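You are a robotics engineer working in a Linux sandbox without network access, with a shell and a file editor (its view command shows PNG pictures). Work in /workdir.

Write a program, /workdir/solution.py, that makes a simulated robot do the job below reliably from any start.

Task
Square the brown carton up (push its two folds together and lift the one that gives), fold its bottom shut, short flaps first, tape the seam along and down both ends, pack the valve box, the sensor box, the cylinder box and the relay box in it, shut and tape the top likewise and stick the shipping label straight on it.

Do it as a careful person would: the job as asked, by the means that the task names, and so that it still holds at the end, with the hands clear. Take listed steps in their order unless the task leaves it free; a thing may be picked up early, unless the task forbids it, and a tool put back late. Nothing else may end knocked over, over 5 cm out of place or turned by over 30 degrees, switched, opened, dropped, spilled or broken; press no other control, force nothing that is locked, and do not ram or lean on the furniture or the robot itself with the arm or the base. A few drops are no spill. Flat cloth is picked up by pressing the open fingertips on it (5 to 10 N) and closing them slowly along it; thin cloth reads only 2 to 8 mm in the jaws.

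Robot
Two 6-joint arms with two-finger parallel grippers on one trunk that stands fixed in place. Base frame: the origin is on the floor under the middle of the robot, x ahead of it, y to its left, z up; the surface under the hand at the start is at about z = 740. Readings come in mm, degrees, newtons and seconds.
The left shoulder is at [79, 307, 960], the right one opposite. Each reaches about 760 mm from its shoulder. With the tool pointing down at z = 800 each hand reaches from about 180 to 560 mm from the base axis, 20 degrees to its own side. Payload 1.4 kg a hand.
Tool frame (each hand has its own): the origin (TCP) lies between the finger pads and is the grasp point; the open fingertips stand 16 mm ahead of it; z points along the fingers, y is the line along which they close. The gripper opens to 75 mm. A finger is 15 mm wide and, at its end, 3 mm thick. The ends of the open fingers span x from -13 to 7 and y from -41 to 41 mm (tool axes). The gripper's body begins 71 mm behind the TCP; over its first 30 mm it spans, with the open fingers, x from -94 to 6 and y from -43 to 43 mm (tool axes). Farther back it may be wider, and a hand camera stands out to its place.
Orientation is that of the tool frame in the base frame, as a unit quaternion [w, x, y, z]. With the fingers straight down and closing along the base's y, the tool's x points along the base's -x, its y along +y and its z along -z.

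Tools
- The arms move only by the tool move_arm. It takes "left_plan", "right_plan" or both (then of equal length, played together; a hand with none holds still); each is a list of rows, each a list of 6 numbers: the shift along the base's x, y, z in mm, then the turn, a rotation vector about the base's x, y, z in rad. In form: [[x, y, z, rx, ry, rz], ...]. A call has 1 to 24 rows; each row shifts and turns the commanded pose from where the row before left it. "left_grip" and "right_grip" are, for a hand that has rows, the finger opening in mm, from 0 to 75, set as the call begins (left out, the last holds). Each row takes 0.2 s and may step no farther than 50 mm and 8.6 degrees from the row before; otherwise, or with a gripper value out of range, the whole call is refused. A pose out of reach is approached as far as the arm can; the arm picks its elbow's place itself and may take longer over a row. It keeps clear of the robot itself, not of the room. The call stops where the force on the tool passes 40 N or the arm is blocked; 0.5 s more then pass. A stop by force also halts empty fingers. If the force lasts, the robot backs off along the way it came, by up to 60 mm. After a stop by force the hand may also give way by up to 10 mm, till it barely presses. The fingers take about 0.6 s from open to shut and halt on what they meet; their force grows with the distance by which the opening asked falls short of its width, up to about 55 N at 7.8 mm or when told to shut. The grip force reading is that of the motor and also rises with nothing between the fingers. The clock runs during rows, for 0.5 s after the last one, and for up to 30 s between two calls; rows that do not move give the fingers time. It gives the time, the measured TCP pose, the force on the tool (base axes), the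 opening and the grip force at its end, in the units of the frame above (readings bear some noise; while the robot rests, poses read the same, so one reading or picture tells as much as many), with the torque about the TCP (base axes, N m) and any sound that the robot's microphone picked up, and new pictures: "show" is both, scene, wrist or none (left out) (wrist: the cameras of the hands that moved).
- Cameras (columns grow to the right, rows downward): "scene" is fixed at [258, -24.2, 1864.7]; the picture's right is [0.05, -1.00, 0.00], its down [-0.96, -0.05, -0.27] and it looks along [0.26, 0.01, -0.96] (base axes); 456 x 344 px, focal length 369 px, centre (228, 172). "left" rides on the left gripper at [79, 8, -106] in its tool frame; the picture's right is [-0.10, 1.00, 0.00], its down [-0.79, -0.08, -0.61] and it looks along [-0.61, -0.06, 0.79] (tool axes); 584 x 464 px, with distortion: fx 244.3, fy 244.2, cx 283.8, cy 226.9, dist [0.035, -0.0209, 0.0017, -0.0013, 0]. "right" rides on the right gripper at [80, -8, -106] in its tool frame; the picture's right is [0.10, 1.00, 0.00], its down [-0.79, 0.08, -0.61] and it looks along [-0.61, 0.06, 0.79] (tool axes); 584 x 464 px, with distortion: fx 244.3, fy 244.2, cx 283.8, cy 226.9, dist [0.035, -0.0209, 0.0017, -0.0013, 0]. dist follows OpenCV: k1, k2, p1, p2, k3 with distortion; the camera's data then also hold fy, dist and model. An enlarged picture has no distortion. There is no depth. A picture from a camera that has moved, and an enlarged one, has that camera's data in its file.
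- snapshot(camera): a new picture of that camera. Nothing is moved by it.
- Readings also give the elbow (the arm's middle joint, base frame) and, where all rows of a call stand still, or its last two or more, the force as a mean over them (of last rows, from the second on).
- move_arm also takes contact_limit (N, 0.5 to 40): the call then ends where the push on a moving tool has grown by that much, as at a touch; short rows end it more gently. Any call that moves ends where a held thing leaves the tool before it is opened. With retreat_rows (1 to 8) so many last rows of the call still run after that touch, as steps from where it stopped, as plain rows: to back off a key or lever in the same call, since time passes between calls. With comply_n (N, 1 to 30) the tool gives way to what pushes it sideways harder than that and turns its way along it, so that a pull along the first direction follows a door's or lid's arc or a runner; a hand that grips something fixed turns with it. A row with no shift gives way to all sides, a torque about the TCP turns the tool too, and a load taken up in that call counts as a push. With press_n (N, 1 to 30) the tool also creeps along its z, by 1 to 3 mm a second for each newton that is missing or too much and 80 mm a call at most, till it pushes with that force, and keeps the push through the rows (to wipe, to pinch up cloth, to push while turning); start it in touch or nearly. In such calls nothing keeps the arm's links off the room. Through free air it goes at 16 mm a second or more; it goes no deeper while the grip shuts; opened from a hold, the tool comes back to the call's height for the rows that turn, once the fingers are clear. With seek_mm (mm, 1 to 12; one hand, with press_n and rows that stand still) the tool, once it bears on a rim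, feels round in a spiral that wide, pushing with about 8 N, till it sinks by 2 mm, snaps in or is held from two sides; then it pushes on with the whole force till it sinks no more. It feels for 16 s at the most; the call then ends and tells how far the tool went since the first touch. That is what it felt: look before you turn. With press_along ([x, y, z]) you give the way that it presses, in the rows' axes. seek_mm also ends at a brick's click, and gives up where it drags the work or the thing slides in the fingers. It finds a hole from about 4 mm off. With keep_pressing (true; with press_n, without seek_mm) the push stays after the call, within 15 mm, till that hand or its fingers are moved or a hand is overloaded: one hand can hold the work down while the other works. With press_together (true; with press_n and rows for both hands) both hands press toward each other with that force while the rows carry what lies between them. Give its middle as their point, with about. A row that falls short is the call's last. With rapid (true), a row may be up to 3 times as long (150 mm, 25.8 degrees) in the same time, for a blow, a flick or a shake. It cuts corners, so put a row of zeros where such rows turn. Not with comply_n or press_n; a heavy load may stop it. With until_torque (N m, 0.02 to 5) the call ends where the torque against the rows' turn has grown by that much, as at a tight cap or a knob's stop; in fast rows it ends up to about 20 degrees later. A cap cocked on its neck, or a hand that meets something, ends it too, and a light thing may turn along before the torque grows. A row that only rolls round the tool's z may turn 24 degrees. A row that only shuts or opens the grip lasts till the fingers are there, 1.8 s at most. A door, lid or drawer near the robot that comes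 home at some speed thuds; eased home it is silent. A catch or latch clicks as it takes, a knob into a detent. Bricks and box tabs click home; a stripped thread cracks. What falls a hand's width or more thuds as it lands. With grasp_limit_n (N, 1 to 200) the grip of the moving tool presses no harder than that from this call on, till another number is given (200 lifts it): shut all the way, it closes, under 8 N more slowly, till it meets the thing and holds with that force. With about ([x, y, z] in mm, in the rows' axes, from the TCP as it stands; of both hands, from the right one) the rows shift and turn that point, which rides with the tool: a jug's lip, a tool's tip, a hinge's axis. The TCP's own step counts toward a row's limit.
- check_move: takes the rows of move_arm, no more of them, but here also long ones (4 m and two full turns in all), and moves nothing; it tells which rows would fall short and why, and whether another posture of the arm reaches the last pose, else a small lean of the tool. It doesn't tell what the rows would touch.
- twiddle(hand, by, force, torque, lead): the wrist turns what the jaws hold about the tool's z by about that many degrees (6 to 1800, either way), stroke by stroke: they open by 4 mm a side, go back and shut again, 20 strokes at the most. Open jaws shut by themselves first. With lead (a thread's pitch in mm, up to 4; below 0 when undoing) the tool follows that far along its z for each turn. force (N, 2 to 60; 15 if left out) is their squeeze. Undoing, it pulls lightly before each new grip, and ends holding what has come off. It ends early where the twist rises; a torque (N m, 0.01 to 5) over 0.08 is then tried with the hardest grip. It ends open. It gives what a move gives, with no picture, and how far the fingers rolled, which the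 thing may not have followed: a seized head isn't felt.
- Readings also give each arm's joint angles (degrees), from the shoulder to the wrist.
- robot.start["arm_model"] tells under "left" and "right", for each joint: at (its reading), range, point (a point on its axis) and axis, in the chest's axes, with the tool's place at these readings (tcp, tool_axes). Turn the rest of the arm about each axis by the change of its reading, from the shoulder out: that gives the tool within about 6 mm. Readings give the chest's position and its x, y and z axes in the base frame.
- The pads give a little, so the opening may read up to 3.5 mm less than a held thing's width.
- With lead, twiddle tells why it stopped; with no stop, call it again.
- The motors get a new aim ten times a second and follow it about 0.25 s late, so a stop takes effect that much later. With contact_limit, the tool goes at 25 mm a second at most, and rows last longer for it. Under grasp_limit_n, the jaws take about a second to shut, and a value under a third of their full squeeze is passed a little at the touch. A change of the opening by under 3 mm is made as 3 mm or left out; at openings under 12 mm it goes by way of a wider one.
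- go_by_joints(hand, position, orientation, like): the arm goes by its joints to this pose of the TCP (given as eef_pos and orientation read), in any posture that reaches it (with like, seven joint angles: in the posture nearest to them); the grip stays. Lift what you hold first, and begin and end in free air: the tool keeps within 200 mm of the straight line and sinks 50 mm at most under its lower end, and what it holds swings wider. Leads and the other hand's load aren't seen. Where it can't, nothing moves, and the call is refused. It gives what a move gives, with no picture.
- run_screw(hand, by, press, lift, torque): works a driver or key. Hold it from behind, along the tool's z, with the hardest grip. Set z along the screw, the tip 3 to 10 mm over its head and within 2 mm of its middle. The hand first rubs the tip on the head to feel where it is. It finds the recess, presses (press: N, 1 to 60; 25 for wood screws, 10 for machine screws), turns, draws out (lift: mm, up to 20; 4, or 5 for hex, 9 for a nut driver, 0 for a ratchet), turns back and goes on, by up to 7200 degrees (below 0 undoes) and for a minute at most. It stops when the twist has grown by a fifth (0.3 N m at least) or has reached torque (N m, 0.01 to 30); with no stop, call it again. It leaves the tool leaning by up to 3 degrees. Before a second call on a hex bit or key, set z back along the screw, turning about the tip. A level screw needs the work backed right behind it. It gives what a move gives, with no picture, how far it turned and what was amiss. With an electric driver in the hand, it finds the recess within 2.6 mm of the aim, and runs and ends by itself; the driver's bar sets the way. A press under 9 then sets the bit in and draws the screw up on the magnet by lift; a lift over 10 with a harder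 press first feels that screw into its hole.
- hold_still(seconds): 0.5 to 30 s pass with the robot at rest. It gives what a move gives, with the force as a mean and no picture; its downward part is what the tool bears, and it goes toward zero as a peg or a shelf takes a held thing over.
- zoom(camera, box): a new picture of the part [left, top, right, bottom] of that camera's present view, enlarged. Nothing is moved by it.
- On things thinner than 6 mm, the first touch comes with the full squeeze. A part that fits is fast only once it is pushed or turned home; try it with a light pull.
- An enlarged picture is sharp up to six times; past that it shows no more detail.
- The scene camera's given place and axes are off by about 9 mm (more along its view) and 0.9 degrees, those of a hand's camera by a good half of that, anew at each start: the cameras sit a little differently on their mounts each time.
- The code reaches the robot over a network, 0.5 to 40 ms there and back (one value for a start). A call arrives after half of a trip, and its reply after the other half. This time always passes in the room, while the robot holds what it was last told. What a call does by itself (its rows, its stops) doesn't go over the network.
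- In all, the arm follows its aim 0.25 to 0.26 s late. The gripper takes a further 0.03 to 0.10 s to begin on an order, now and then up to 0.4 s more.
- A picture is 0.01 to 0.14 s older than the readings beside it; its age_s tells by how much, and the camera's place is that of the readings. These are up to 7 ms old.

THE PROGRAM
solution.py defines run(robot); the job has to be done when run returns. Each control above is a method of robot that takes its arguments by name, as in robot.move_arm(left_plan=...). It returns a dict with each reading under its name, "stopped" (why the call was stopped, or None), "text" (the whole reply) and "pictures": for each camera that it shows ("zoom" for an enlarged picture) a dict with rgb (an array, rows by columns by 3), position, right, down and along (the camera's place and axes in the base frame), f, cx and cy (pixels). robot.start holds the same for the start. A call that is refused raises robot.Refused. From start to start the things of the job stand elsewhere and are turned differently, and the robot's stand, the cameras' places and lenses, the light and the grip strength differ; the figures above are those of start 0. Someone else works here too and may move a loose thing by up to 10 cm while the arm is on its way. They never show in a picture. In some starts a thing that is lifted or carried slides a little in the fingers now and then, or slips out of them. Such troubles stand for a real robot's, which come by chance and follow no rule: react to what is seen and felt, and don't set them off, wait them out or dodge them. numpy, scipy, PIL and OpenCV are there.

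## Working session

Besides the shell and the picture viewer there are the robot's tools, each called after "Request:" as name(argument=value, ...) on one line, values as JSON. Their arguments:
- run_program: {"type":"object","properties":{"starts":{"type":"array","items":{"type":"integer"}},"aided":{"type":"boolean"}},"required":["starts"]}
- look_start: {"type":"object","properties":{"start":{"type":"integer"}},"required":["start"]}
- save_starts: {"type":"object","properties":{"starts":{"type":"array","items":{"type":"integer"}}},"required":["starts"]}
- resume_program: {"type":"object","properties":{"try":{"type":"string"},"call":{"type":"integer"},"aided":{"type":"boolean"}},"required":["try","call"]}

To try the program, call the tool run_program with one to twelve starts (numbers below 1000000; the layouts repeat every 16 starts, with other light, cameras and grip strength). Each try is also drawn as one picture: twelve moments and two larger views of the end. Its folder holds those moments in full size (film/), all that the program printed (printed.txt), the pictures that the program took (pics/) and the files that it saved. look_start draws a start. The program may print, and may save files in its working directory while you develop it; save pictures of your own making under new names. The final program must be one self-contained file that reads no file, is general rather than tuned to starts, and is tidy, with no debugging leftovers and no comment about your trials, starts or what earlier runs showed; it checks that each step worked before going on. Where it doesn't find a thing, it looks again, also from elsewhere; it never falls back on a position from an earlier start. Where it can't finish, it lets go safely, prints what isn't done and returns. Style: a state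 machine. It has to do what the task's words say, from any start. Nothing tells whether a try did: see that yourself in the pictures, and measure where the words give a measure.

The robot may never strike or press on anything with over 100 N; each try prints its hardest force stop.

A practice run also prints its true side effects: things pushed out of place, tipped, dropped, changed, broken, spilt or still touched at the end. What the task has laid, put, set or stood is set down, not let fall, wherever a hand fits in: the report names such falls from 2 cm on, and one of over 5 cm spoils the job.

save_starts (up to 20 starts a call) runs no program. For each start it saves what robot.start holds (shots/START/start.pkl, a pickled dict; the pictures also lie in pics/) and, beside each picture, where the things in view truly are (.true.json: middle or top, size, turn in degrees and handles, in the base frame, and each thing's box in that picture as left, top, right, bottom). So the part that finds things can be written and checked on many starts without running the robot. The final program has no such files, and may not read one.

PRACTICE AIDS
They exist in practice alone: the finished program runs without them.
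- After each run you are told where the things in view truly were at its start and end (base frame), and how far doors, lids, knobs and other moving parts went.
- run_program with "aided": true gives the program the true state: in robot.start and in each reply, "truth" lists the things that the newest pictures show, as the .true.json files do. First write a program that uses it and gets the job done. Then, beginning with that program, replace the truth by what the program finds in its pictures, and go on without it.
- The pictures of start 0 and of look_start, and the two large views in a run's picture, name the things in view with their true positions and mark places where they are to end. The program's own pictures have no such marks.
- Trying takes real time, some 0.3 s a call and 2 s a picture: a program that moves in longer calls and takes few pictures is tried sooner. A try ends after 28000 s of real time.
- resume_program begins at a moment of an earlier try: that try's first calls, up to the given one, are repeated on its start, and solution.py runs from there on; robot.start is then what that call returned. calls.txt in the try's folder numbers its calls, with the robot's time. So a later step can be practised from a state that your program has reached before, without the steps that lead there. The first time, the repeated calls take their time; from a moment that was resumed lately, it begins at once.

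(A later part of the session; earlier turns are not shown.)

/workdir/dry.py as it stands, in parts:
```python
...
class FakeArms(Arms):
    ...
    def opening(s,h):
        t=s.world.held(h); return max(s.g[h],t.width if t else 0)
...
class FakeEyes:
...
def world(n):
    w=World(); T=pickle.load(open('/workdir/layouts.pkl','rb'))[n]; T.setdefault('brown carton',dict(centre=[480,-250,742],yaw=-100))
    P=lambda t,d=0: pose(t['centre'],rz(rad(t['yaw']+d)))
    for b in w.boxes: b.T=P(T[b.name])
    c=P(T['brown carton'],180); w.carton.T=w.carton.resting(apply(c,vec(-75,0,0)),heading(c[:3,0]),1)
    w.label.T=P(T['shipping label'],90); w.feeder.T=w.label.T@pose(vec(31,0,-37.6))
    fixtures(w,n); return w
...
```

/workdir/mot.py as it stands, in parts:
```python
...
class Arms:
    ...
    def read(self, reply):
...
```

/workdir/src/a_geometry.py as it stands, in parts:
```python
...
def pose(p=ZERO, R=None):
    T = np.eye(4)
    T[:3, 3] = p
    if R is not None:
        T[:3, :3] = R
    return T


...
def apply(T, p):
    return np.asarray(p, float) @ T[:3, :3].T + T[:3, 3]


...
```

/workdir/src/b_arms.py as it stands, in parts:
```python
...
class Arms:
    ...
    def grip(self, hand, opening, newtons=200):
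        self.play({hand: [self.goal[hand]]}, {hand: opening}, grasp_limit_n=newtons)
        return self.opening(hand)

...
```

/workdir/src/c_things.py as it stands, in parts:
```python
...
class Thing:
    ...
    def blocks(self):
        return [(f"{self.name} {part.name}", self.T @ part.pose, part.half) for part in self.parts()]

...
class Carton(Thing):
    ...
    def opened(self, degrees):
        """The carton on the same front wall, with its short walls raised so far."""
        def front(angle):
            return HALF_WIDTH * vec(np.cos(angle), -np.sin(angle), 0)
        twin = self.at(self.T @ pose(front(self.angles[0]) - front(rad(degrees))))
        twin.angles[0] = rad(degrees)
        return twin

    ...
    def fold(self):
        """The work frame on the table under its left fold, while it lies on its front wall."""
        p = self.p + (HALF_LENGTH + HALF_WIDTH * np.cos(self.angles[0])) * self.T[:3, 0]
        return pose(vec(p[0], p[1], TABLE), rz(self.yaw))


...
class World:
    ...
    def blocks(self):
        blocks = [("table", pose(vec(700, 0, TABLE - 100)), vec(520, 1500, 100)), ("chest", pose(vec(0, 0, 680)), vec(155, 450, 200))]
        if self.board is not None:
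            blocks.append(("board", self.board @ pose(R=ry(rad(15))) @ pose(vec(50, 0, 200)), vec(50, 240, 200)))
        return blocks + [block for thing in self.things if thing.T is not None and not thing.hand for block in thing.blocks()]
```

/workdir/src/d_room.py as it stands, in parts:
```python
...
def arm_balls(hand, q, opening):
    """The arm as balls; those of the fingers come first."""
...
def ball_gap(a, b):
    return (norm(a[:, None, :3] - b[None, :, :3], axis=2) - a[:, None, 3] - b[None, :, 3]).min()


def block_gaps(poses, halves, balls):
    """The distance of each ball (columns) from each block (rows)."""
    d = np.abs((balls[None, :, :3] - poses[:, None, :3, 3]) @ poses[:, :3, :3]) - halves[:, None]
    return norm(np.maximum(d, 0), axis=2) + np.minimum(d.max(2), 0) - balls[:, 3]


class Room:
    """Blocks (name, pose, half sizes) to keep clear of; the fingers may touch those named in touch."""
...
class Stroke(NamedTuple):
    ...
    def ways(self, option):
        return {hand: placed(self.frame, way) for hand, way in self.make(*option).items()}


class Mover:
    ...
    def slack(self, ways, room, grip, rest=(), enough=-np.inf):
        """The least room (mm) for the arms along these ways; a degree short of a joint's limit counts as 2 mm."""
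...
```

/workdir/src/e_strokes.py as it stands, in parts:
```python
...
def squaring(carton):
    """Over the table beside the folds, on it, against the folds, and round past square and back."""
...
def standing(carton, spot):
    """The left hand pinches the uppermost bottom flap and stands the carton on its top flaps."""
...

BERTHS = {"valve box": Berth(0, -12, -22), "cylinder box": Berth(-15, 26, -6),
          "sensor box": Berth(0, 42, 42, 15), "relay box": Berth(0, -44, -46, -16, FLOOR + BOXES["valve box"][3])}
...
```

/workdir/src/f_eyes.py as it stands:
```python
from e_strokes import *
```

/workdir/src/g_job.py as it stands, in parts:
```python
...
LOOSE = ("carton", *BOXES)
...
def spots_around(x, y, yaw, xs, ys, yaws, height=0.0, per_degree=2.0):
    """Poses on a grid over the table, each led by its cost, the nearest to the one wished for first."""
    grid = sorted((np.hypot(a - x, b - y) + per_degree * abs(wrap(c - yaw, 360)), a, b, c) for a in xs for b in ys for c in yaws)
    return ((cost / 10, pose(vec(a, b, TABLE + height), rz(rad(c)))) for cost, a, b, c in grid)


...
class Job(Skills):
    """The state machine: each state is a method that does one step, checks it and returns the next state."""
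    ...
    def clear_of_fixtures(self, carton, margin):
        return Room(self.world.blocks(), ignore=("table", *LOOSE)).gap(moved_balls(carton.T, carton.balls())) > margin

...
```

```bash
cd /workdir; cat src/g_job.py
```

```text
from f_eyes import *
# ---------------------------------------------------------------- the job

PARKED = {"left": frame(vec(270, 400, 975), -UP, x=vec(-0.6, 0.8, 0)), "right": frame(vec(130, -600, 975), -UP, x=-AHEAD)}
LOOSE = ("carton", *BOXES)
STEPS = ["carton squared", "bottom shut", "bottom taped", "boxes packed", "top shut", "top taped", "tape gun put back", "label stuck on"]


def spots_around(x, y, yaw, xs, ys, yaws, height=0.0, per_degree=2.0):
    """Poses on a grid over the table, each led by its cost, the nearest to the one wished for first."""
    grid = sorted((np.hypot(a - x, b - y) + per_degree * abs(wrap(c - yaw, 360)), a, b, c) for a in xs for b in ys for c in yaws)
    return ((cost / 10, pose(vec(a, b, TABLE + height), rz(rad(c)))) for cost, a, b, c in grid)


class Skills:
    """What the states of the job share: getting to things, looking at them, taking them and setting them down."""

    def __init__(self, arms, world, eyes):
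        self.arms, self.world, self.eyes = arms, world, eyes
        self.mover = Mover(arms, world)
        self.carton, self.gun, self.label = world.carton, world.gun, world.label
        self.taken_from = {}

    def park(self):
        self.mover.travel({h: T for h, T in PARKED.items() if not self.world.held(h)})

    def find(self, *things):
        """Looks for the things with the hands out of the way, then from elsewhere."""
        self.park()
        missing = self.eyes.look(things, reach=np.inf)
        require(not missing, "cannot find the " + " and the ".join(thing.name for thing in missing))

    def approach(self, build, thing, *more, also=(), rest=()):
        """Brings the hands to the start of a stroke on a thing, looks at it from there and gives the stroke's ways."""
        for _ in range(3):
            stroke = build(thing, *more)
            option = self.mover.choose(stroke, rest)
            starts = {h: way[0].pose for h, way in stroke.ways(option).items()}
            idle = {h: T for h, T in PARKED.items() if not self.world.held(h) and not self.arms.goal[h].force.any()}
            self.mover.travel({**idle, **starts}, {h: stroke.grip[h] for h in starts if h in stroke.grip})
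            require(not self.eyes.look([thing, *also], starts), f"the {thing.name} is not where it was")
            stroke = build(thing, *more)
            ways = stroke.ways(option)
            room = Room(self.world.blocks(), stroke.touch, stroke.ignore)
            if all(span(starts[h], ways[h][0].pose, 25, 12) < 1 for h in ways) and self.mover.slack(ways, room, stroke.grip, rest) > -6:
                self.arms.settle(piece(ways, 0, 1))
                self.chosen = option
                return ways
        raise Trouble(f"cannot get ready to {stroke.what}")

    def best_taking(self, thing, offers, need=5.0):
        """The widest spare opening with which the thing can be taken; None if it cannot."""
        return next((spare for spare in (32, 22, 14) if self.mover.can(taking(thing, offers, spare), need)), None)

    def take(self, thing, offers):
        ways = self.approach(taking, thing, offers, self.best_taking(thing, offers) or 14)
        hand, grip = self.chosen[:2]
        self.arms.move(piece(ways, 1, 3), mm=18)
        width = self.arms.grip(hand, 0, thing.squeeze)
        require(abs(width + 1.5 - thing.width) < 6, f"the grip missed the {thing.name}")
        self.hold(hand, thing, inv(grip))
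        self.taken_from[hand] = self.arms.aim(hand)
        self.arms.move(piece(ways, 3), mm=18)

    def hold(self, hand, thing, grasp):
        thing.hand, thing.grasp = hand, grasp
        self.arms.weight[hand] = (thing.weight, apply(grasp, thing.balance))

    def let_go(self, thing, spare):
        hand, thing.hand = thing.hand, None
        thing.T = self.arms.now(hand) @ thing.grasp
        self.arms.weight[hand] = (0.0, ZERO)
        self.arms.play({hand: [self.arms.aim(hand)] * 2}, {hand: min(self.arms.opening(hand) + spare, 75)})

    def set_down(self, thing, spots):
        hand = thing.hand
        stroke = setting_down(thing, hand, inv(thing.grasp), spots)
        spot, = self.mover.choose(stroke)
        above, down, off = stroke.ways([spot])[hand]
        self.mover.travel({hand: above.pose})
        self.arms.move({hand: [down, Push(down.pose, -(thing.weight + 1) * UP, self.arms.weight[hand][1])]}, mm=14)
        self.let_go(thing, 20)
        thing.T = spot
        self.arms.move({hand: off}, mm=22)

    def free_spots(self, thing, spots, zone=(), margin=18.0):
        """Those of the spots that lie on the table, clear of the other things and of the zone."""
        room, shape = Room(self.world.blocks() + list(zone), ignore=(thing.name, "table")), thing.balls()
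        for cost, T in spots:
            balls = moved_balls(T, shape)
            if T[0, 3] > self.world.near + 45 and T[1, 3] < self.world.left - 45 and room.gap(balls) > margin:
                yield cost, T

    def relocate(self, thing, spots, hands=tuple(SIDE)):
        """Moves a thing to one of the spots, with whichever hand and grip can both take it and set it down."""
        spots, offers = list(itertools.islice(spots, 70)), []
        for hand, (cost, grip) in itertools.product(hands, grips(thing)):
            if self.mover.can(taking(thing, [(0, hand, grip)], 14), -4) and self.mover.can(setting_down(thing, hand, grip, spots), 8):
                offers.append((cost, hand, grip))
        self.take(thing, offers)
        self.set_down(thing, spots)

    def back_off(self):
        """After a mishap: frees the hands, setting down what they hold where it came from."""
        for hand in SIDE:
            thing = self.world.held(hand)
            if thing and self.arms.opening(hand) < thing.width / 2:
                self.let_go(thing, 30)
                thing = None
            self.arms.start_afresh(hand)
            here = self.arms.aim(hand)
            if not thing and 1 < self.arms.opening(hand) < 30:
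                self.arms.grip(hand, 45)
            for rise, back in ((60, 30), (30, 30), (30, 0), (0, 30)):
                T = shifted(here, rise * UP - back * here[:3, 2])
                if ik(hand, T)[1] > 0 and span(here, PARKED[hand], 60, 30) > 1:
                    self.arms.move({hand: T}, mm=20)
                    break
        for hand in SIDE:
            thing = self.world.held(hand)
            if thing and thing is not self.label:
                self.set_down(thing, [(0, self.taken_from[hand] @ thing.grasp)])


class Job(Skills):
    """The state machine: each state is a method that does one step, checks it and returns the next state."""

    def __init__(self, arms, world, eyes):
        super().__init__(arms, world, eyes)
        self.state, self.end = self.survey, BOTTOM
        self.visits, self.mishaps = Counter(), Counter()
        self.done, self.packed, self.creased = set(), [], set()
        self.gun_home = self.spot = self.flat_spot = None

    def run(self):
        shaken = False
        while self.state:
            step = (self.state.__name__, self.end, len(self.packed))
            self.visits[step] += 1
            try:
                if shaken:
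                    self.recover()
                    shaken = False
                if self.visits[step] > 10 or self.mishaps[step] > 4:
                    break
                self.state = self.state()
            except (Trouble, self.arms.robot.Refused) as trouble:
                print(f"{step[0]}: {trouble}")
                self.mishaps[step] += 1
                shaken = True
                if self.mishaps[step] > 6:
                    break
        missing = [step for step in STEPS if step not in self.done]
        print("not done: " + ", ".join(missing) if missing else "all done")

    def recover(self):
        self.back_off()
        self.park()
        self.eyes.look([t for t in (self.carton, self.gun, *self.world.boxes) if t not in self.packed], reach=np.inf)

    # ---- getting ready

    def survey(self):
        self.find(*self.world.things)
        self.eyes.find_table()
        self.gun_home = self.gun.T
        spots = spots_around(435, -130, 120, range(400, 500, 15), range(-250, -60, 20), (110, 115, 120, 125))
        self.spot = next((T for _, T in spots if self.good_for_work(T)), None)
        require(self.spot is not None, "no room to work on the carton")
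        spots = spots_around(425, -70, 92, range(365, 500, 15), range(-190, -20, 20), (84, 92, 100, 108))
        flats = (T @ inv(self.carton.fold()) @ self.carton.T for _, T in spots)
        self.flat_spot = next(filter(self.good_for_squaring, flats), None)
        require(self.flat_spot is not None, "no room to square the carton")
        return self.make_room

    def on_spot(self, spot, quarters):
        carton = self.carton.opened(90)
        return carton.at(carton.resting(spot[:3, 3], heading(spot[:3, 0]), quarters))

    def clear_of_fixtures(self, carton, margin):
        return Room(self.world.blocks(), ignore=("table", *LOOSE)).gap(moved_balls(carton.T, carton.balls())) > margin

    def good_for_work(self, spot):
        if spot[0, 3] < self.world.near + 80 or not self.clear_of_fixtures(self.on_spot(spot, 2), 18):
            return False
        grasp = inv(taping_grips(self.gun)[0][2])
        cartons = [self.on_spot(spot, quarters) for quarters in (0, 2)]
        strokes = [stroke for c in cartons for stroke in (taping(c, grasp, UP_AND_OVER + DOWN_THE_END + CUT), folding_long_flaps(c))]
        return all(self.mover.can(stroke, 8, LOOSE) for stroke in strokes)

    def good_for_squaring(self, T):
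        flat = self.carton.at(T)
        if min(apply(T, vec(s, 0, 0))[0] for s in (-200, 200)) < self.world.near + 25:
            return False
        poses = [flat, flat.opened(125), *(self.carton.at(blend(self.carton.T, T, t)) for t in (0.35, 0.7))]
        return (all(self.clear_of_fixtures(c, 4) for c in poses) and self.mover.can(squaring(flat), 8, LOOSE)
                and self.mover.can(standing(flat.at(T @ pose(-25 * AHEAD)).opened(70), self.spot), 5, LOOSE))

    def zone(self):
        """The blocks over the table that the carton and the hands beside it still need."""
        blocks = [("work", self.spot @ pose(vec(30, 15, 0)), vec(170, 110, 100))]
        if "carton squared" not in self.done:
            blocks.append(("hand", self.carton.at(self.flat_spot).fold() @ pose(vec(60, -25, 0)), vec(70, 75, 100)))
            blocks += [block for t in (0.3, 0.65, 1) for block in self.carton.at(blend(self.carton.T, self.flat_spot, t)).blocks()]
        return blocks

    def box_spots(self, box, zone=()):
        spots = spots_around(370, 20, 0, range(250, 640, 30), range(-100, 340, 30), range(0, 360, 30), box.half[2], 0)
        return self.free_spots(box, spots, zone)

    def make_room(self):
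        zone = Room(self.zone())
        in_the_way = [box for box in self.world.boxes if zone.gap(moved_balls(box.T, box.balls())) < 3]
        if not in_the_way:
            return self.slide
        box = in_the_way[sum(self.mishaps.values()) % len(in_the_way)]
        self.relocate(box, self.box_spots(box, self.zone()))
        return self.make_room

    def slide(self):
        if span(self.carton.fold(), self.carton.at(self.flat_spot).fold(), 18, 6) < 1:
            return self.square
        ways = self.approach(sliding, self.carton, self.flat_spot)
        self.arms.move(piece(ways, 1), mm=14, degrees=3)
        self.carton.T = self.flat_spot
        self.find(self.carton)
        return self.slide

    # ---- squaring up

    def square(self):
        arms, carton = self.arms, self.carton
        if carton.squareness > 55:
            self.done.add("carton squared")
            return self.stand
        ways = self.approach(squaring, carton)
        if carton.squareness < 6:
            ways = self.feel_for_folds(ways)
        arms.move(piece(ways, 2, -7), mm=10, degrees=4)
        apart = norm(arms.tip("left") - arms.tip("right"))
        if apart > 355:
            arms.move({h: [way[2], way[1], way[0]] for h, way in ways.items()}, mm=15)
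            raise Trouble("the carton did not give")
        arms.move(piece(ways, -7), mm=14, degrees=5)
        opened = carton.opened(70)
        carton.T, carton.angles = opened.T, opened.angles
        self.find(carton)
        return self.square

    def feel_for_folds(self, ways):
        """Finds the table with both hands and the folds between them; gives the ways, set right by what was felt."""
        arms, along = self.arms, self.carton.T[:3, 0]
        rise = (7, 5, 8.5, 3.5)[sum(self.mishaps.values()) % 4]
        down = {h: way[1]._replace(pose=shifted(way[1].pose, -7 * UP * (h == "right")), force=-4 * UP) for h, way in ways.items()}
        arms.move({h: [Push(goal.pose, at=goal.at), goal] for h, goal in down.items()}, mm=10)
        shift = {"left": along * 14 - arms.lag("left"), "right": (rise - 7 - arms.lag("right")[2]) * UP}
        beside, trim = placed(pose(shift["right"]), ways["right"])[1], 0.0
        for step in (0, 4, 9, 16):
            arms.move({"right": beside._replace(pose=shifted(beside.pose, step * along + trim * UP))})
            trim += 0.8 * (arms.lag("right")[2] - trim)
        shift["right"] += (shift["left"] @ along) * along + trim * UP
        ways = {h: placed(pose(shift[h]), way) for h, way in ways.items()}
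        arms.move(piece(ways, 2, 3), mm=6)
        apart = (arms.tip("left") - arms.tip("right")) @ along
        require(362 < apart < 395, "the fingers missed the folds")
        return ways

    def stand(self):
        carton = self.carton
        if carton.quarters == 2:
            return self.fold_short_flaps
        require(carton.quarters == 1, "the carton has fallen over")
        ways = self.approach(standing, carton, self.spot)
        self.arms.move(piece(ways, 1, 2), mm=16)
        require(1.5 < self.arms.grip("left", 0) < 6, "the pinch missed the flap")
        self.arms.move(piece(ways, 2, -1), mm=20, degrees=5)
        self.arms.grip("left", 34)
        self.arms.move(piece(ways, -1), mm=18)
        carton.T = carton.resting(self.spot[:3, 3], heading(self.spot[:3, 0]), 2)
        self.find(carton)
        return self.stand

    # ---- shutting an end

    def fold_short_flaps(self):
        ways = self.approach(folding_short_flaps, self.carton)
        self.arms.move(piece(ways, 1, -3), mm=9)
        short = max(abs(self.arms.lag(h)[2]) for h in SIDE)
        self.arms.move(piece(ways, -3), mm=16)
        require(short < 25, "the short flaps did not fold")
        self.carton.angles[0] = rad(88)
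        self.carton.set_flaps(SIDE, self.end, 68)
        self.creased = set()
        return self.crease

    def crease(self):
        """A short flap springs back too far for the long ones to pass, unless it is once pinched flat against its wall."""
        arms, carton = self.arms, self.carton
        walls = [wall for wall in SIDE if wall not in self.creased]
        if not walls:
            return self.fold_long_flaps
        wall = walls[0]
        for box in self.packed:
            if in_the_sweep(carton, box, wall) > -3:
                self.nudge(box, -SIDE[wall] * min(in_the_sweep(carton, box, wall) + 10, 32))
                return self.crease
        ways = self.approach(creasing, carton, wall)
        arms.move(piece(ways, 1), mm=12)
        pinched = arms.grip("right", 0)
        if pinched < 12 and len(walls) == 1:
            goal = self.on_spot(self.spot, carton.quarters).T
            ways = {"right": placed(goal @ inv(carton.T), ways["right"])}
            arms.move(piece(ways, -1), mm=10, degrees=3)
            carton.T = goal
        arms.grip("right", 60)
        arms.move({"right": ways["right"][2::-1]}, mm=22)
        require(4.5 < pinched < 12, f"the {wall} flap was not pinched flat")
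        carton.set_flaps([wall], self.end, 92)
        self.creased.add(wall)
        return self.crease

    def nudge(self, box, distance):
        ways = self.approach(nudging, self.carton, box, distance)
        self.arms.move(piece(ways, 1, 4), mm=20)
        before = self.arms.tip("right")
        self.arms.move(piece(ways, 4, 7), mm=8)
        along = self.carton.T[:3, 0]
        box.T = shifted(box.T, ((self.arms.tip("right") - before) @ along) * along)
        self.arms.move(piece(ways, 7), mm=25)

    def fold_long_flaps(self):
        ways = self.approach(folding_long_flaps, self.carton)
        self.arms.move(piece(ways, 1, -2), mm=8)
        short = max(abs(self.arms.lag(h)[2]) for h in SIDE)
        self.arms.move(piece(ways, -2), mm=14)
        if short > 18:
            self.creased, self.state = set(), self.crease
            raise Trouble("the long flaps did not fold")
        self.carton.set_flaps(("front", "back"), self.end, 50)
        self.done.add("top shut" if self.end == TOP else "bottom shut")
        return self.fetch_gun

    # ---- taping

    def fetch_gun(self):
        gun, offers = self.gun, taping_grips(self.gun)
        if self.best_taking(gun, offers):
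            self.take(gun, offers)
            return self.tape
        spots = spots_around(450, -540, 30, range(390, 570, 20), range(int(self.gun_home[1, 3]), -440, 20), (10, 20, 30, 40), gun.p[2] - TABLE)
        handy = (spot for spot in self.free_spots(gun, spots, self.zone(), 45) if self.mover.can(taking(gun.at(spot[1]), offers), 14))
        self.relocate(gun, handy, ["right"])
        return self.fetch_gun

    def roll(self, moments, mm=12):
        self.arms.move(taping(self.carton, self.gun.grasp, moments).ways([0]), mm=mm, degrees=4)
        return self.arms.heard

    def tape(self):
        arms, carton, gun = self.arms, self.carton, self.gun
        if not gun.hand:
            return self.fetch_gun
        hold = self.approach(holding_shut, carton)["left"]
        arms.move({"left": hold[1]}, mm=12)
        arms.move({"left": hold[2]}, mm=10, grip={"left": 30})
        require(abs(arms.lag("left")[2]) < 14, "the flaps do not shut")
        carton.set_flaps(("front", "back"), self.end, 90)
        self.mover.travel({"right": taping(carton, gun.grasp, UP_AND_OVER).ways([0])["right"][0].pose})
        require(not self.eyes.look([carton, gun], SIDE), "lost sight of the tape gun or the carton")
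        arms.settle(taping(carton, gun.grasp, UP_AND_OVER[:1]).ways([0]))
        require("rip" in self.roll(UP_AND_OVER[1:], 9), "no tape came off the roll")
        arms.move({"left": [hold[2].pose, shifted(hold[0].pose, 60 * carton.T[:3, 0])]}, mm=25)
        self.mover.travel({"left": PARKED["left"]})
        self.roll(LEAN_FORWARD)
        self.eyes.look([carton, gun], ["right"])
        self.roll(LEAN_FORWARD + ON_TO_THE_END)
        ahead = taping(carton, gun.grasp, ON_TO_THE_END + DOWN_THE_END[-1:] + CUT[-1:]).ways([0])["right"]
        steady = self.approach(steadying, carton, also=[gun], rest=[np.vstack([self.mover.balls("right", ik("right", g.pose)[0]) for g in ahead])])
        arms.move(piece(steady, 1), mm=15)
        self.roll(DOWN_THE_END, 7)
        self.roll(CUT, 8)
        self.roll(AWAY, 20)
        arms.move({"left": steady["left"][1::-1]}, mm=20)
        return self.put_gun_down

    def put_gun_down(self):
        gun = self.gun
        if gun.hand:
            taken = self.taken_from["right"] @ gun.grasp
            fallback = pose(vec(taken[0, 3], taken[1, 3], self.gun_home[2, 3]), rz(heading(taken[:3, 0])))
            self.set_down(gun, self.home_spots() + [(30 + k, turned(fallback, rad(k) * UP, fallback[:3, 3])) for k in (0, 6, 12)])
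        return self.check_tape

    def home_spots(self):
        home = self.gun_home
        return [(abs(turn) / 2 + norm(shift) / 3, shifted(turned(home, rad(turn) * UP, home[:3, 3]), shift))
                for turn in (0, 7, -7, 14, -14, 20) for shift in (ZERO, vec(-14, 10, 0), vec(-24, 16, 0))]

    def check_tape(self):
        self.find(self.carton)
        if not self.eyes.taped():
            self.state = self.fetch_gun
            raise Trouble("the seam is not taped")
        self.done.add("top taped" if self.end == TOP else "bottom taped")
        return self.return_gun if self.end == TOP else self.turn_over

    def return_gun(self):
        self.find(self.gun)
        if span(self.gun.T, self.gun_home, 40, 25) > 1:
            self.relocate(self.gun, self.home_spots(), ["right"])
            return self.return_gun
        self.done.add("tape gun put back")
        return self.peel_label

    # ---- packing

    def turn_over(self):
        carton = self.carton
        if carton.quarters == 0 and span(carton.T, self.on_spot(self.spot, 0).T, 45, 14) < 1:
            self.end = TOP
            return self.pack
        turn = int(carton.quarters != 0)
        ways = self.approach(turning, carton, self.spot, turn)
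        self.arms.move(piece(ways, 1, 3), mm=12)
        apart = (self.arms.tip("left") - self.arms.tip("right")) @ carton.T[:3, 0]
        require(abs(apart - 2 * END) < 22, "the hands missed the carton's ends")
        self.arms.move(piece(ways, 3), mm=16, degrees=7.6)
        carton.T = self.on_spot(self.spot, carton.quarters + turn).T
        require(not self.eyes.look([carton], SIDE), "the carton did not turn")
        return self.turn_over

    def pack(self):
        box = next((box for box in self.world.boxes if box not in self.packed), None)
        if not box:
            self.done.add("boxes packed")
            return self.fold_short_flaps
        offers = packing_grips(box)
        if not self.best_taking(box, offers):
            self.relocate(box, (spot for spot in self.box_spots(box) if self.mover.can(taking(box.at(spot[1]), offers)._replace(
                options=[(*offer, 0, 0) for offer in offers]), 14)))
            return self.pack
        self.take(box, offers)
        ways = self.approach(packing, self.carton, box, also=[box])
        self.arms.move(piece(ways, 1, 2), mm=22)
        self.arms.move(piece(ways, 2, -1), mm=10)
        require(abs(self.arms.lag("right")[2]) < 14, f"the {box.name} does not go down")
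        self.let_go(box, 11)
        self.packed.append(box)
        self.arms.move(piece(ways, -1), mm=22)
        return self.pack

    # ---- labelling

    def peel_label(self):
        label = self.label
        if label.hand:
            return self.stick_label
        ways = self.approach(peeling, label, self.carton, also=[self.world.feeder])
        self.arms.move(piece(ways, 1, 2), mm=10)
        self.arms.grip("left", 0)
        self.hold("left", label, inv(self.arms.now("left")) @ label.T @ turned(pose(), rad(self.chosen[0] + 10) * LEFTWARD, LABEL_PINCH))
        self.arms.move(piece(ways, 2, 4), mm=8)
        return self.stick_label

    def stick_label(self):
        label, arms = self.label, self.arms
        label.T = arms.now("left") @ label.grasp
        ways = self.approach(labelling, self.carton, label, also=[label])
        arms.move(piece(ways, 1, 5), mm=10)
        self.let_go(label, 12)
        arms.move(piece(ways, 5, 7), mm=10)
        arms.move({"right": ways["right"][7:]}, mm=16)
        label.T = self.carton.lid() @ LABEL_PLACE
        self.find(self.carton, label)
        self.done.add("label stuck on")
        return None


def run(robot):
    arms, world = Arms(robot), World()
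    Job(arms, world, Eyes(robot, arms, world)).run()
```

```bash
cd /workdir; cat dry.py facts.py src/f_eyes.py
```

```text
"""offline dry run of the job with perfect arms and eyes"""
import sys,time,pickle; sys.path.insert(0,'/workdir/src')
import g_job as J
from g_job import *
from facts import *
np.set_printoptions(precision=0,suppress=True,linewidth=200)
def soft(c,m):
    if not c and m.startswith(('no ','cannot')) and 'tape came' not in m: raise Trouble(m)
J.require=soft
class Robot:
    class Refused(Exception): pass
class FakeArms(Arms):
    def __init__(s):
        s.robot=Robot(); s.offset={h:np.zeros(6) for h in SIDE}; s.lead=dict(s.offset); s.trim=dict(s.offset); s.weight={h:(0,ZERO) for h in SIDE}
        s.goal={'left':Push(frame(vec(295,410,1000),-UP,x=-AHEAD)),'right':Push(frame(vec(322,-229,955),-UP,x=-AHEAD))}; s.sent={h:s.aim(h) for h in SIDE}; s.g={h:75 for h in SIDE}; s.t=0; s.n=0; s.heard='rip snap'
    def q(s,h): return ik(h,s.aim(h))[0]
    def opening(s,h):
        t=s.world.held(h); return max(s.g[h],t.width if t else 0)
    def play(s,paths,grip=None,rapid=False,**o):
        for h,p in paths.items():
            for g in p: s.sent[h]=s.command(h,as_push(g))
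        s.g.update(grip or {}); n=max(map(len,paths.values())); s.t+=.2*n+.55*(1+n//24)+(.8 if o else 0); s.n+=1
    def settle(s,g): s.move(g)
class FakeEyes:
    def __init__(s,w,A): s.w,s.A,s.n=w,A,0
    def look(s,things,hands=(),reach=0,**k):
        s.n+=1+len(hands)
        for t in s.w.things:
            if t.hand: t.T=s.A.now(t.hand)@t.grasp
        return []
    def __getattr__(s,n): return lambda *a,**k: True
def world(n):
    w=World(); T=pickle.load(open('/workdir/layouts.pkl','rb'))[n]; T.setdefault('brown carton',dict(centre=[480,-250,742],yaw=-100))
    P=lambda t,d=0: pose(t['centre'],rz(rad(t['yaw']+d)))
    for b in w.boxes: b.T=P(T[b.name])
    c=P(T['brown carton'],180); w.carton.T=w.carton.resting(apply(c,vec(-75,0,0)),heading(c[:3,0]),1)
    w.label.T=P(T['shipping label'],90); w.feeder.T=w.label.T@pose(vec(31,0,-37.6))
    fixtures(w,n); return w
def go(n,verbose=False):
    w=world(n); A=FakeArms(); A.world=w; E=FakeEyes(w,A); j=Job(A,w,E); out=[]; t0=time.process_time()
    def xy(T): return f'({T[0,3]:.0f},{T[1,3]:.0f},{deg(heading(T[:3,0])):.0f})'
    while j.state and len(out)<70:
        name=j.state.__name__; t=time.process_time(); s=A.t
        try: j.state=j.state()
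        except Trouble as e:
            out.append(f'!!{name}: {e}')
            if verbose: import traceback; traceback.print_exc()
            break
        out.append(name)
        if verbose: print(name,f'cpu {time.process_time()-t:.1f} sim {A.t-s:.1f}',[o for o in getattr(j,'chosen',[]) if np.ndim(o)==0])
    c=Counter(out)
    print(n,*([xy(j.spot)] if j.spot is not None else []),*([xy(Carton().at(j.flat_spot).fold())] if j.flat_spot is not None else []),f"room {c['make_room']-1} pack {c['pack']-5} gun {c['fetch_gun']-2}/{c['return_gun']-1} sim {A.t:.0f} calls {A.n} pics {E.n} cpu {time.process_time()-t0:.0f}",out[-1],flush=True)
    return j
if __name__=='__main__':
    ns=[int(a) for a in sys.argv[1:]] or range(16)
    if len(ns)==1: go(ns[0],True)
    else:
        import multiprocessing as mp
        def f(n): go(n)
        with mp.get_context('fork').Pool(2) as p: p.map(f,ns,1)
from c_things import *
EDGES=[(340,265),(335,310),(330,320),(180,385),(335,210),(245,405),(240,220),(375,200),(345,330),(235,335),(360,260),(190,375),(300,290),(345,385),(290,305),(275,365)]
FOOT=[830,820,810,600,675,720,720,800,815,695,800,600,715,825,765,655]
FOOTY=[-330,-320,-310,-290,-300,-220,-400,-400,-300,-370,-400,-200,-50,-230,-300,-210]
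GUN={0:(569,-696),4:(569,-696),1:(569,-596),2:(569,-596),8:(569,-596),3:(419,-496),5:(469,-496),6:(469,-696),7:(619,-696),9:(469,-596),10:(569,-646),11:(419,-546),12:(519,-646),13:(569,-546),14:(519,-596),15:(519,-596)}
def fixtures(w,n):
    w.near,w.left=EDGES[n]; w.board=pose(vec(FOOT[n],FOOTY[n],TABLE)); w.gun.T=pose(vec(*GUN[n],769),rz(rad(10)))
from e_strokes import *
```

```bash
cd /workdir; export OMP_NUM_THREADS=1 OPENBLAS_NUM_THREADS=1; cat > why.py <<'EOF'
from dry import *
def why(j,stroke,option,ignore=(),rest=()):
    room=Room(j.world.blocks(),stroke.touch,stroke.ignore+ignore); ways=stroke.ways(option); out=[]
    for k in range(max(map(len,ways.values()))):
        both=[]; row=[]
        for h,w in ways.items():
            q,m=ik(h,w[min(k,len(w)-1)].pose); b=arm_balls(h,q,stroke.grip.get(h,j.arms.opening(h))); both.append(b)
            g=block_gaps(room.poses,room.halves,b); g[room.touched,:2*len(FINGER)]=np.inf
            i,n=np.unravel_index(g.argmin(),g.shape); row.append(f'{h} m{deg(m):.0f} q{deg(q)} {room.names[i]}#{n} {g.min():.0f}')
        if len(both)+len(rest)==2: row.append(f'arms {ball_gap(*both,*rest)-10:.0f}')
        print(k,' | '.join(row))
def slacks(j,stroke,ignore=(),rest=(),n=6):
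    room=Room(j.world.blocks(),stroke.touch,stroke.ignore+ignore)
    r=sorted(((j.mover.slack(stroke.ways(o[1:]),room,stroke.grip,rest),k) for k,o in enumerate(stroke.options)),reverse=True)
    print(stroke.what,[(round(s),[o for o in stroke.options[k][1:] if np.ndim(o)==0]) for s,k in r[:n]])
    return stroke.options[r[0][1]][1:]
def job(n):
    w=world(n); A=FakeArms(); A.world=w; return Job(A,w,FakeEyes(w,A))
EOF
cat > t.py <<'EOF'
from why import *
j=job(5); j.spot=pose(vec(430,-130,TABLE),rz(rad(120)))
T=pose(vec(425,-70,TABLE),rz(rad(92)))@inv(j.carton.fold())@j.carton.T
flat=j.carton.at(T)
print([j.clear_of_fixtures(c,4) for c in (flat,flat.opened(125))])
s=squaring(flat); o=slacks(j,s,LOOSE); why(j,s,o,LOOSE)
s=standing(flat.at(T @ pose(-25 * AHEAD)).opened(70), j.spot); o=slacks(j,s,LOOSE); why(j,s,o,LOOSE)
EOF
python3 t.py
```

```text
[np.False_, np.True_]
square the carton [(-18, [24, 20]), (-18, [0, 20]), (-18, [12, 20]), (-23, [24, 8]), (-23, [0, 8]), (-23, [12, 8])]
0 left m40 q[ 34.  42. 107. -10.  72.  43.] label #23 48 | right m32 q[-30.  42.  92.  37.  67. -22.] tape gun roll#1 -8 | arms 388
1 left m40 q[ 34.  47. 107. -15.  72.  43.] label #23 38 | right m33 q[-30.  45.  94.  32.  67. -22.] tape gun roll#3 -16 | arms 388
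2 left m38 q[ 35.  48. 105. -14.  73.  44.] table#19 42 | right m34 q[-28.  44.  96.  30.  67. -20.] tape gun roll#3 -18 | arms 360
3 left m38 q[ 35.  48. 105. -14.  73.  44.] table#19 42 | right m34 q[-28.  42.  96.  32.  67. -20.] tape gun roll#12 -12 | arms 360
4 left m38 q[ 35.  48. 105. -14.  73.  44.] table#19 42 | right m33 q[-29.  41.  94.  37.  66. -21.] tape gun roll#10 -10 | arms 358
5 left m38 q[ 35.  48. 105. -14.  73.  44.] table#19 42 | right m31 q[-29.  40.  90.  45.  62. -23.] tape gun roll#9 14 | arms 352
6 left m38 q[ 35.  48. 105. -14.  73.  44.] table#19 42 | right m29 q[-28.  39.  86.  53.  56. -24.] tape gun roll#9 51 | arms 337
7 left m39 q[ 34.  49. 106. -19.  68.  44.] table#19 37 | right m28 q[-25.  38.  84.  60.  49. -26.] tape gun roll#9 97 | arms 308
8 left m40 q[ 31.  52. 108. -28.  59.  43.] table#19 27 | right m28 q[-20.  36.  88.  60.  42. -24.] tape gun roll#18 123 | arms 260
9 left m40 q[ 30.  55. 108. -35.  53.  43.] table#19 19 | right m35 q[-12.  31.  98.  46.  42. -12.] tape gun roll#18 145 | arms 205
10 left m40 q[ 30.  55. 108. -35.  53.  43.] table#19 19 | right m39 q[ -5.  30. 106.  31.  43.  -2.] table#18 137 | arms 153
11 left m40 q[ 30.  55. 108. -35.  53.  43.] table#19 19 | right m34 q[-14.  32.  96.  49.  42. -14.] tape gun roll#18 141 | arms 217
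12 left m40 q[ 32.  51. 107. -26.  62.  43.] table#19 30 | right m26 q[-22.  38.  85.  62.  43. -26.] tape gun roll#18 119 | arms 274
13 left m40 q[ 32.  49. 108. -21.  66.  43.] label #23 34 | right m25 q[-27.  40.  82.  63.  49. -28.] tape gun roll#9 94 | arms 327
14 left m41 q[ 31.  41. 111. -13.  67.  41.] label #23 39 | right m17 q[-30.  40.  72.  71.  51. -30.] tape gun roll#9 104 | arms 373
stand the carton up [(5, [15, 45, 15]), (5, [15, 45, 35]), (5, [15, 55, 15]), (5, [15, 55, 35]), (4, [15, 62, 15]), (4, [15, 62, 35])]
0 left m36 q[ 82.  49. 100. -45. 127. -71.] chest#22 5
1 left m35 q[ 76.  52.  97. -47. 122. -73.] chest#26 15
2 left m33 q[ 74.  43.  94. -35. 124. -72.] chest#26 88
3 left m27 q[ 70.  37.  82.  -5. 120. -55.] chest#22 171
4 left m19 q[ 63.  38.  66.  19. 111. -42.] chest#18 229
5 left m11 q[ 56.  42.  50.  37. 100. -31.] chest#33 228
6 left m6 q[ 48.  47.  39.  47.  88. -22.] chest#33 216
7 left m7 q[ 40.  48.  42.  47.  76. -15.] label #30 207
8 left m10 q[ 40.  47.  49.  41.  76. -15.] label #30 191
9 left m7 q[ 39.  43.  43.  51.  75. -15.] chest#33 232
```

```bash
cd /workdir; export OMP_NUM_THREADS=1 OPENBLAS_NUM_THREADS=1; cat > topview.py <<'EOF'
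from dry import *
def draw(w,extra=(),S=0.42,title=''):
    H,W=int(760*S),int(1350*S); im=np.full((H,W,3),255,np.uint8)
    P=lambda p:np.int32(np.stack([(520-np.asarray(p)[...,1])*S,(900-np.asarray(p)[...,0])*S],-1))
    cv2.polylines(im,[P([[900,w.left],[w.near,w.left],[w.near,-830]])],False,(0,0,0))
    for y in range(-800,501,100): cv2.line(im,P([900,y]),P([140,y]),(225,225,225) if y else (170,170,170))
    for x in range(200,901,100): cv2.line(im,P([x,520]),P([x,-830]),(225,225,225) if x!=400 else (170,170,170))
    col={'carton':(40,110,170),'valve':(255,0,0),'cylinder':(150,150,150),'sensor':(0,200,220),'relay':(0,170,0),'tape':(0,0,255),'feeder':(0,0,0),'label':(200,0,200),'board':(100,100,0),'work':(255,180,0),'hand':(255,180,0)}
    for n,T,h in list(w.blocks()[2:])+list(extra):
        c=apply(T,np.array(list(itertools.product((-1,1),repeat=3)))*h)
        cv2.polylines(im,[cv2.convexHull(P(c))],True,col.get(n.split()[0],(255,180,0)))
    cv2.putText(im,title,(5,20),0,.7,(0,0,0),2)
    return im
def sheet(ims,cols,name='/workdir/v/a.png'):
    ims=ims+[ims[0]*0]*(-len(ims)%cols); cv2.imwrite(name,np.vstack([np.hstack(ims[i:i+cols]) for i in range(0,len(ims),cols)]))
if __name__=='__main__':
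    sheet([draw(world(n),title=str(n),S=.36) for n in range(16)],4)
    for n in range(16):
        w=world(n); F=w.carton.fold(); print(n,F[:2,3],round(deg(w.carton.yaw)),'label',w.label.p[:2],round(deg(w.label.yaw)))
EOF
python3 topview.py
```

```text
0 [ 520. -145.] 90 label [665. -40.] 0
1 [520. -95.] 90 label [665.  10.] 0
2 [520. -95.] 90 label [665.  10.] 0
3 [255.   0.] 121 label [566. 118.] -3
4 [ 516. -204.] 80 label [535. -37.] -12
5 [420.   5.] 90 label [565. 110.] 0
6 [ 420. -195.] 90 label [565. -90.] 0
7 [ 575. -184.] 75 label [740. -58.] 15
8 [520. -95.] 90 label [665.  10.] 0
9 [462. -44.] 98 label [624.  10.] -12
10 [ 590. -106.] 74 label [712. -17.] -20
11 [441.  -8.] 85 label [450. 108.] -25
12 [ 499. -142.] 80 label [497. -13.] 31
13 [439. -84.] 107 label [682.  13.] 1
14 [470. -95.] 90 label [615.  10.] 0
15 [ 431. -108.] 98 label [605.  66.] 3
```

View /workdir/v/a.png

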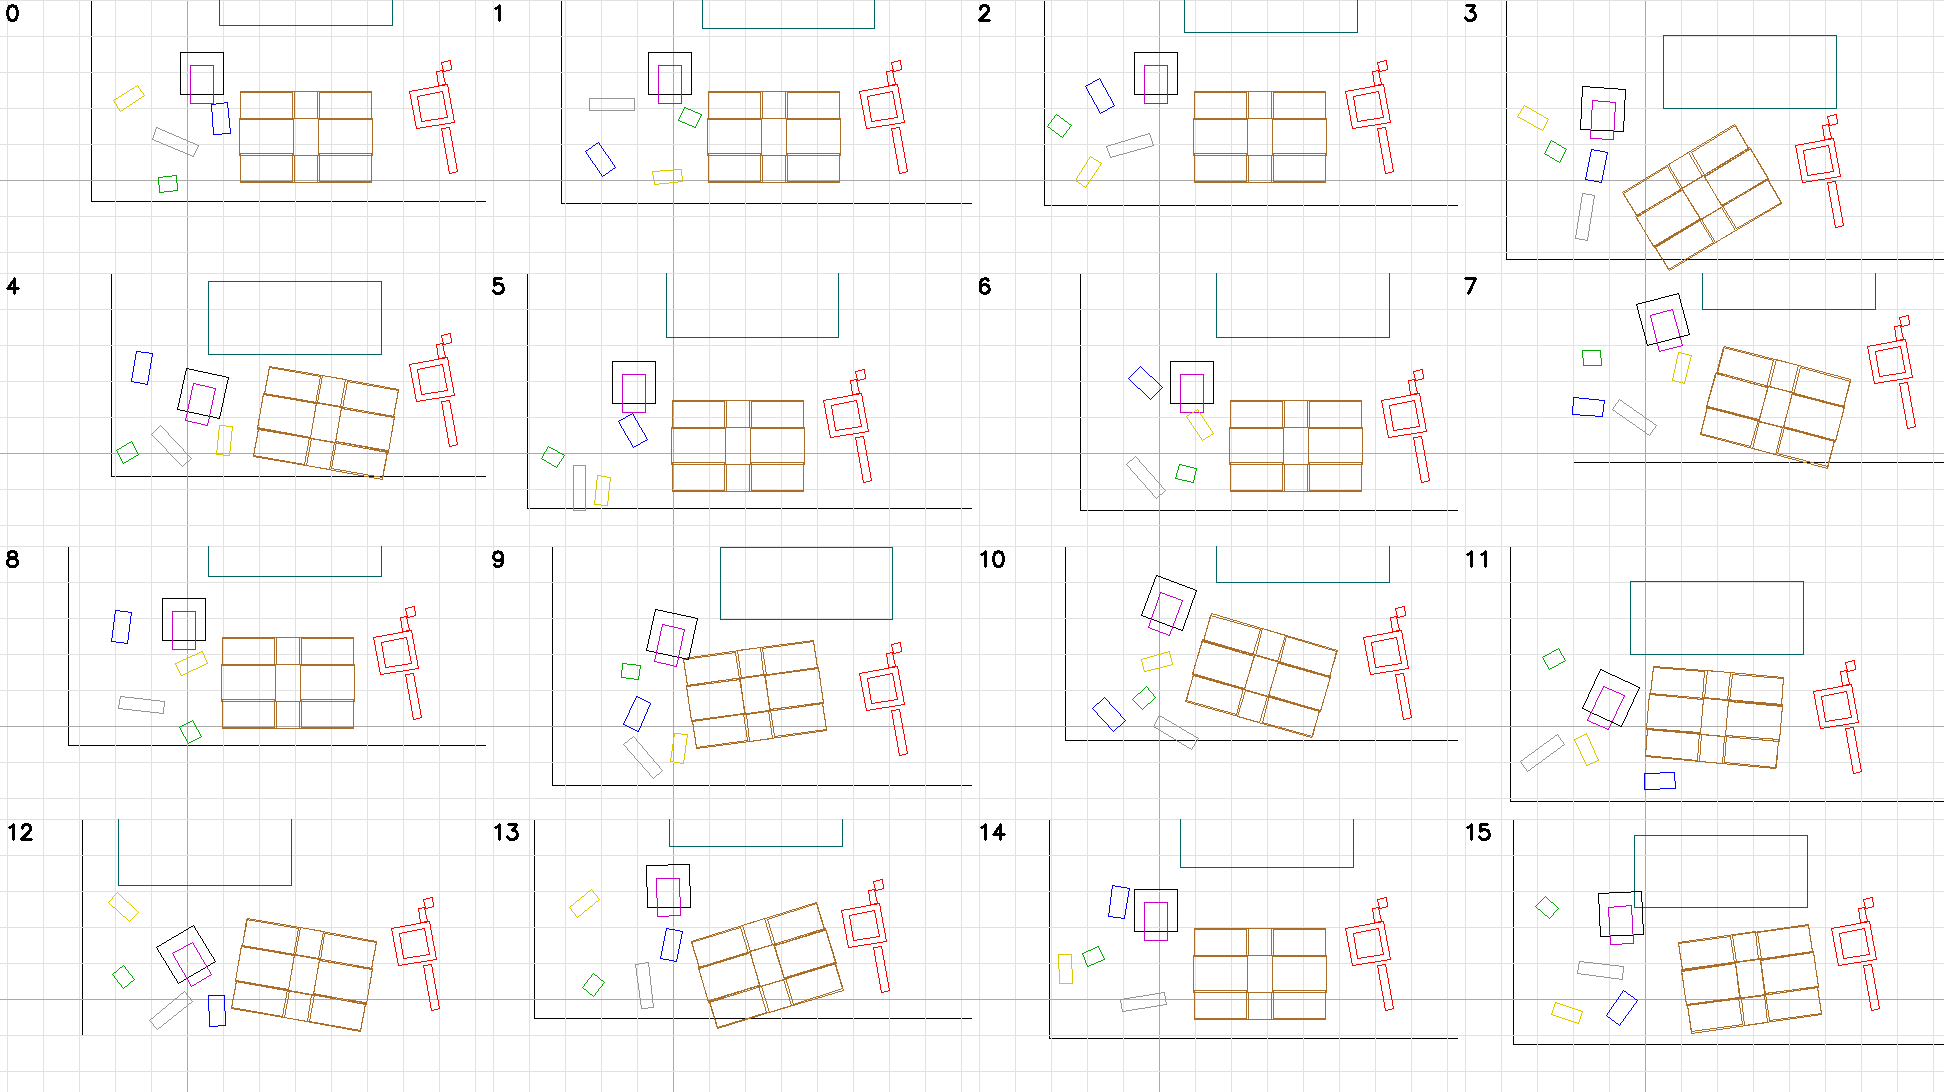

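```bash
cd /workdir; export OMP_NUM_THREADS=1 OPENBLAS_NUM_THREADS=1; python3 - <<'EOF'
import re
s=open('src/g_job.py').read()
s=s.replace("spots_around(425, -70, 92, range(365, 500, 15), range(-190, -20, 20), (84, 92, 100, 108))","spots_around(450, -70, 92, range(375, 540, 15), range(-210, 40, 20), (76, 84, 92, 100, 108))")
s=s.replace(".opened(70), self.spot), 5, LOOSE))",".opened(70), self.spot), 0, LOOSE))")
open('src/g_job.py','w').write(s)
EOF
time python3 dry.py 5
```

```text
survey cpu 0.8 sim 2.4 []
make_room cpu 0.3 sim 12.4 ['left', 8, 0]
make_room cpu 0.0 sim 0.0 ['left', 8, 0]
slide cpu 0.1 sim 10.0 ['right', 0, 0, 90]
slide cpu 0.0 sim 0.0 ['right', 0, 0, 90]
square cpu 0.2 sim 23.2 [12, 8]
square cpu 0.0 sim 0.0 [12, 8]
stand cpu 0.2 sim 19.1 [15, 45, 15]
stand cpu 0.0 sim 0.0 [15, 45, 15]
fold_short_flaps cpu 0.1 sim 9.2 [55, 180, 37, 0.5]
crease cpu 0.0 sim 10.7 [8, 32]
crease cpu 0.0 sim 10.2 [8, 32]
crease cpu 0.0 sim 0.0 [8, 32]
fold_long_flaps cpu 0.2 sim 10.6 [48, 171, 90]
fetch_gun cpu 0.1 sim 8.2 ['right', 24, 0]
5 (430,-130,120) (420,-30,84) room 1 pack -5 gun -1/-1 sim 148 calls 70 pics 32 cpu 2 !!tape: no clear way to steady the cartonTraceback (most recent call last):
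  File "/workdir/dry.py", line 44, in go
    try: j.state=j.state()
                 ~~~~~~~^^
  File "/workdir/src/g_job.py", line 378, in tape
    steady = self.approach(steadying, carton, also=[gun], rest=[np.vstack([self.mover.balls("right", ik("right", g.pose)[0]) for g in ahead])])
  File "/workdir/src/g_job.py", line 37, in approach
    option = self.mover.choose(stroke, rest)
  File "/workdir/src/d_room.py", line 117, in choose
    require(chosen is not None, f"no clear way to {stroke.what}")
    ~~~~~~~^^^^^^^^^^^^^^^^^^^^^^^^^^^^^^^^^^^^^^^^^^^^^^^^^^^^^^
  File "/workdir/src/a_geometry.py", line 24, in require
    raise Trouble(complaint)
a_geometry.Trouble: no clear way to steady the carton

real	0m2.626s
user	0m2.585s
sys	0m0.040s
```

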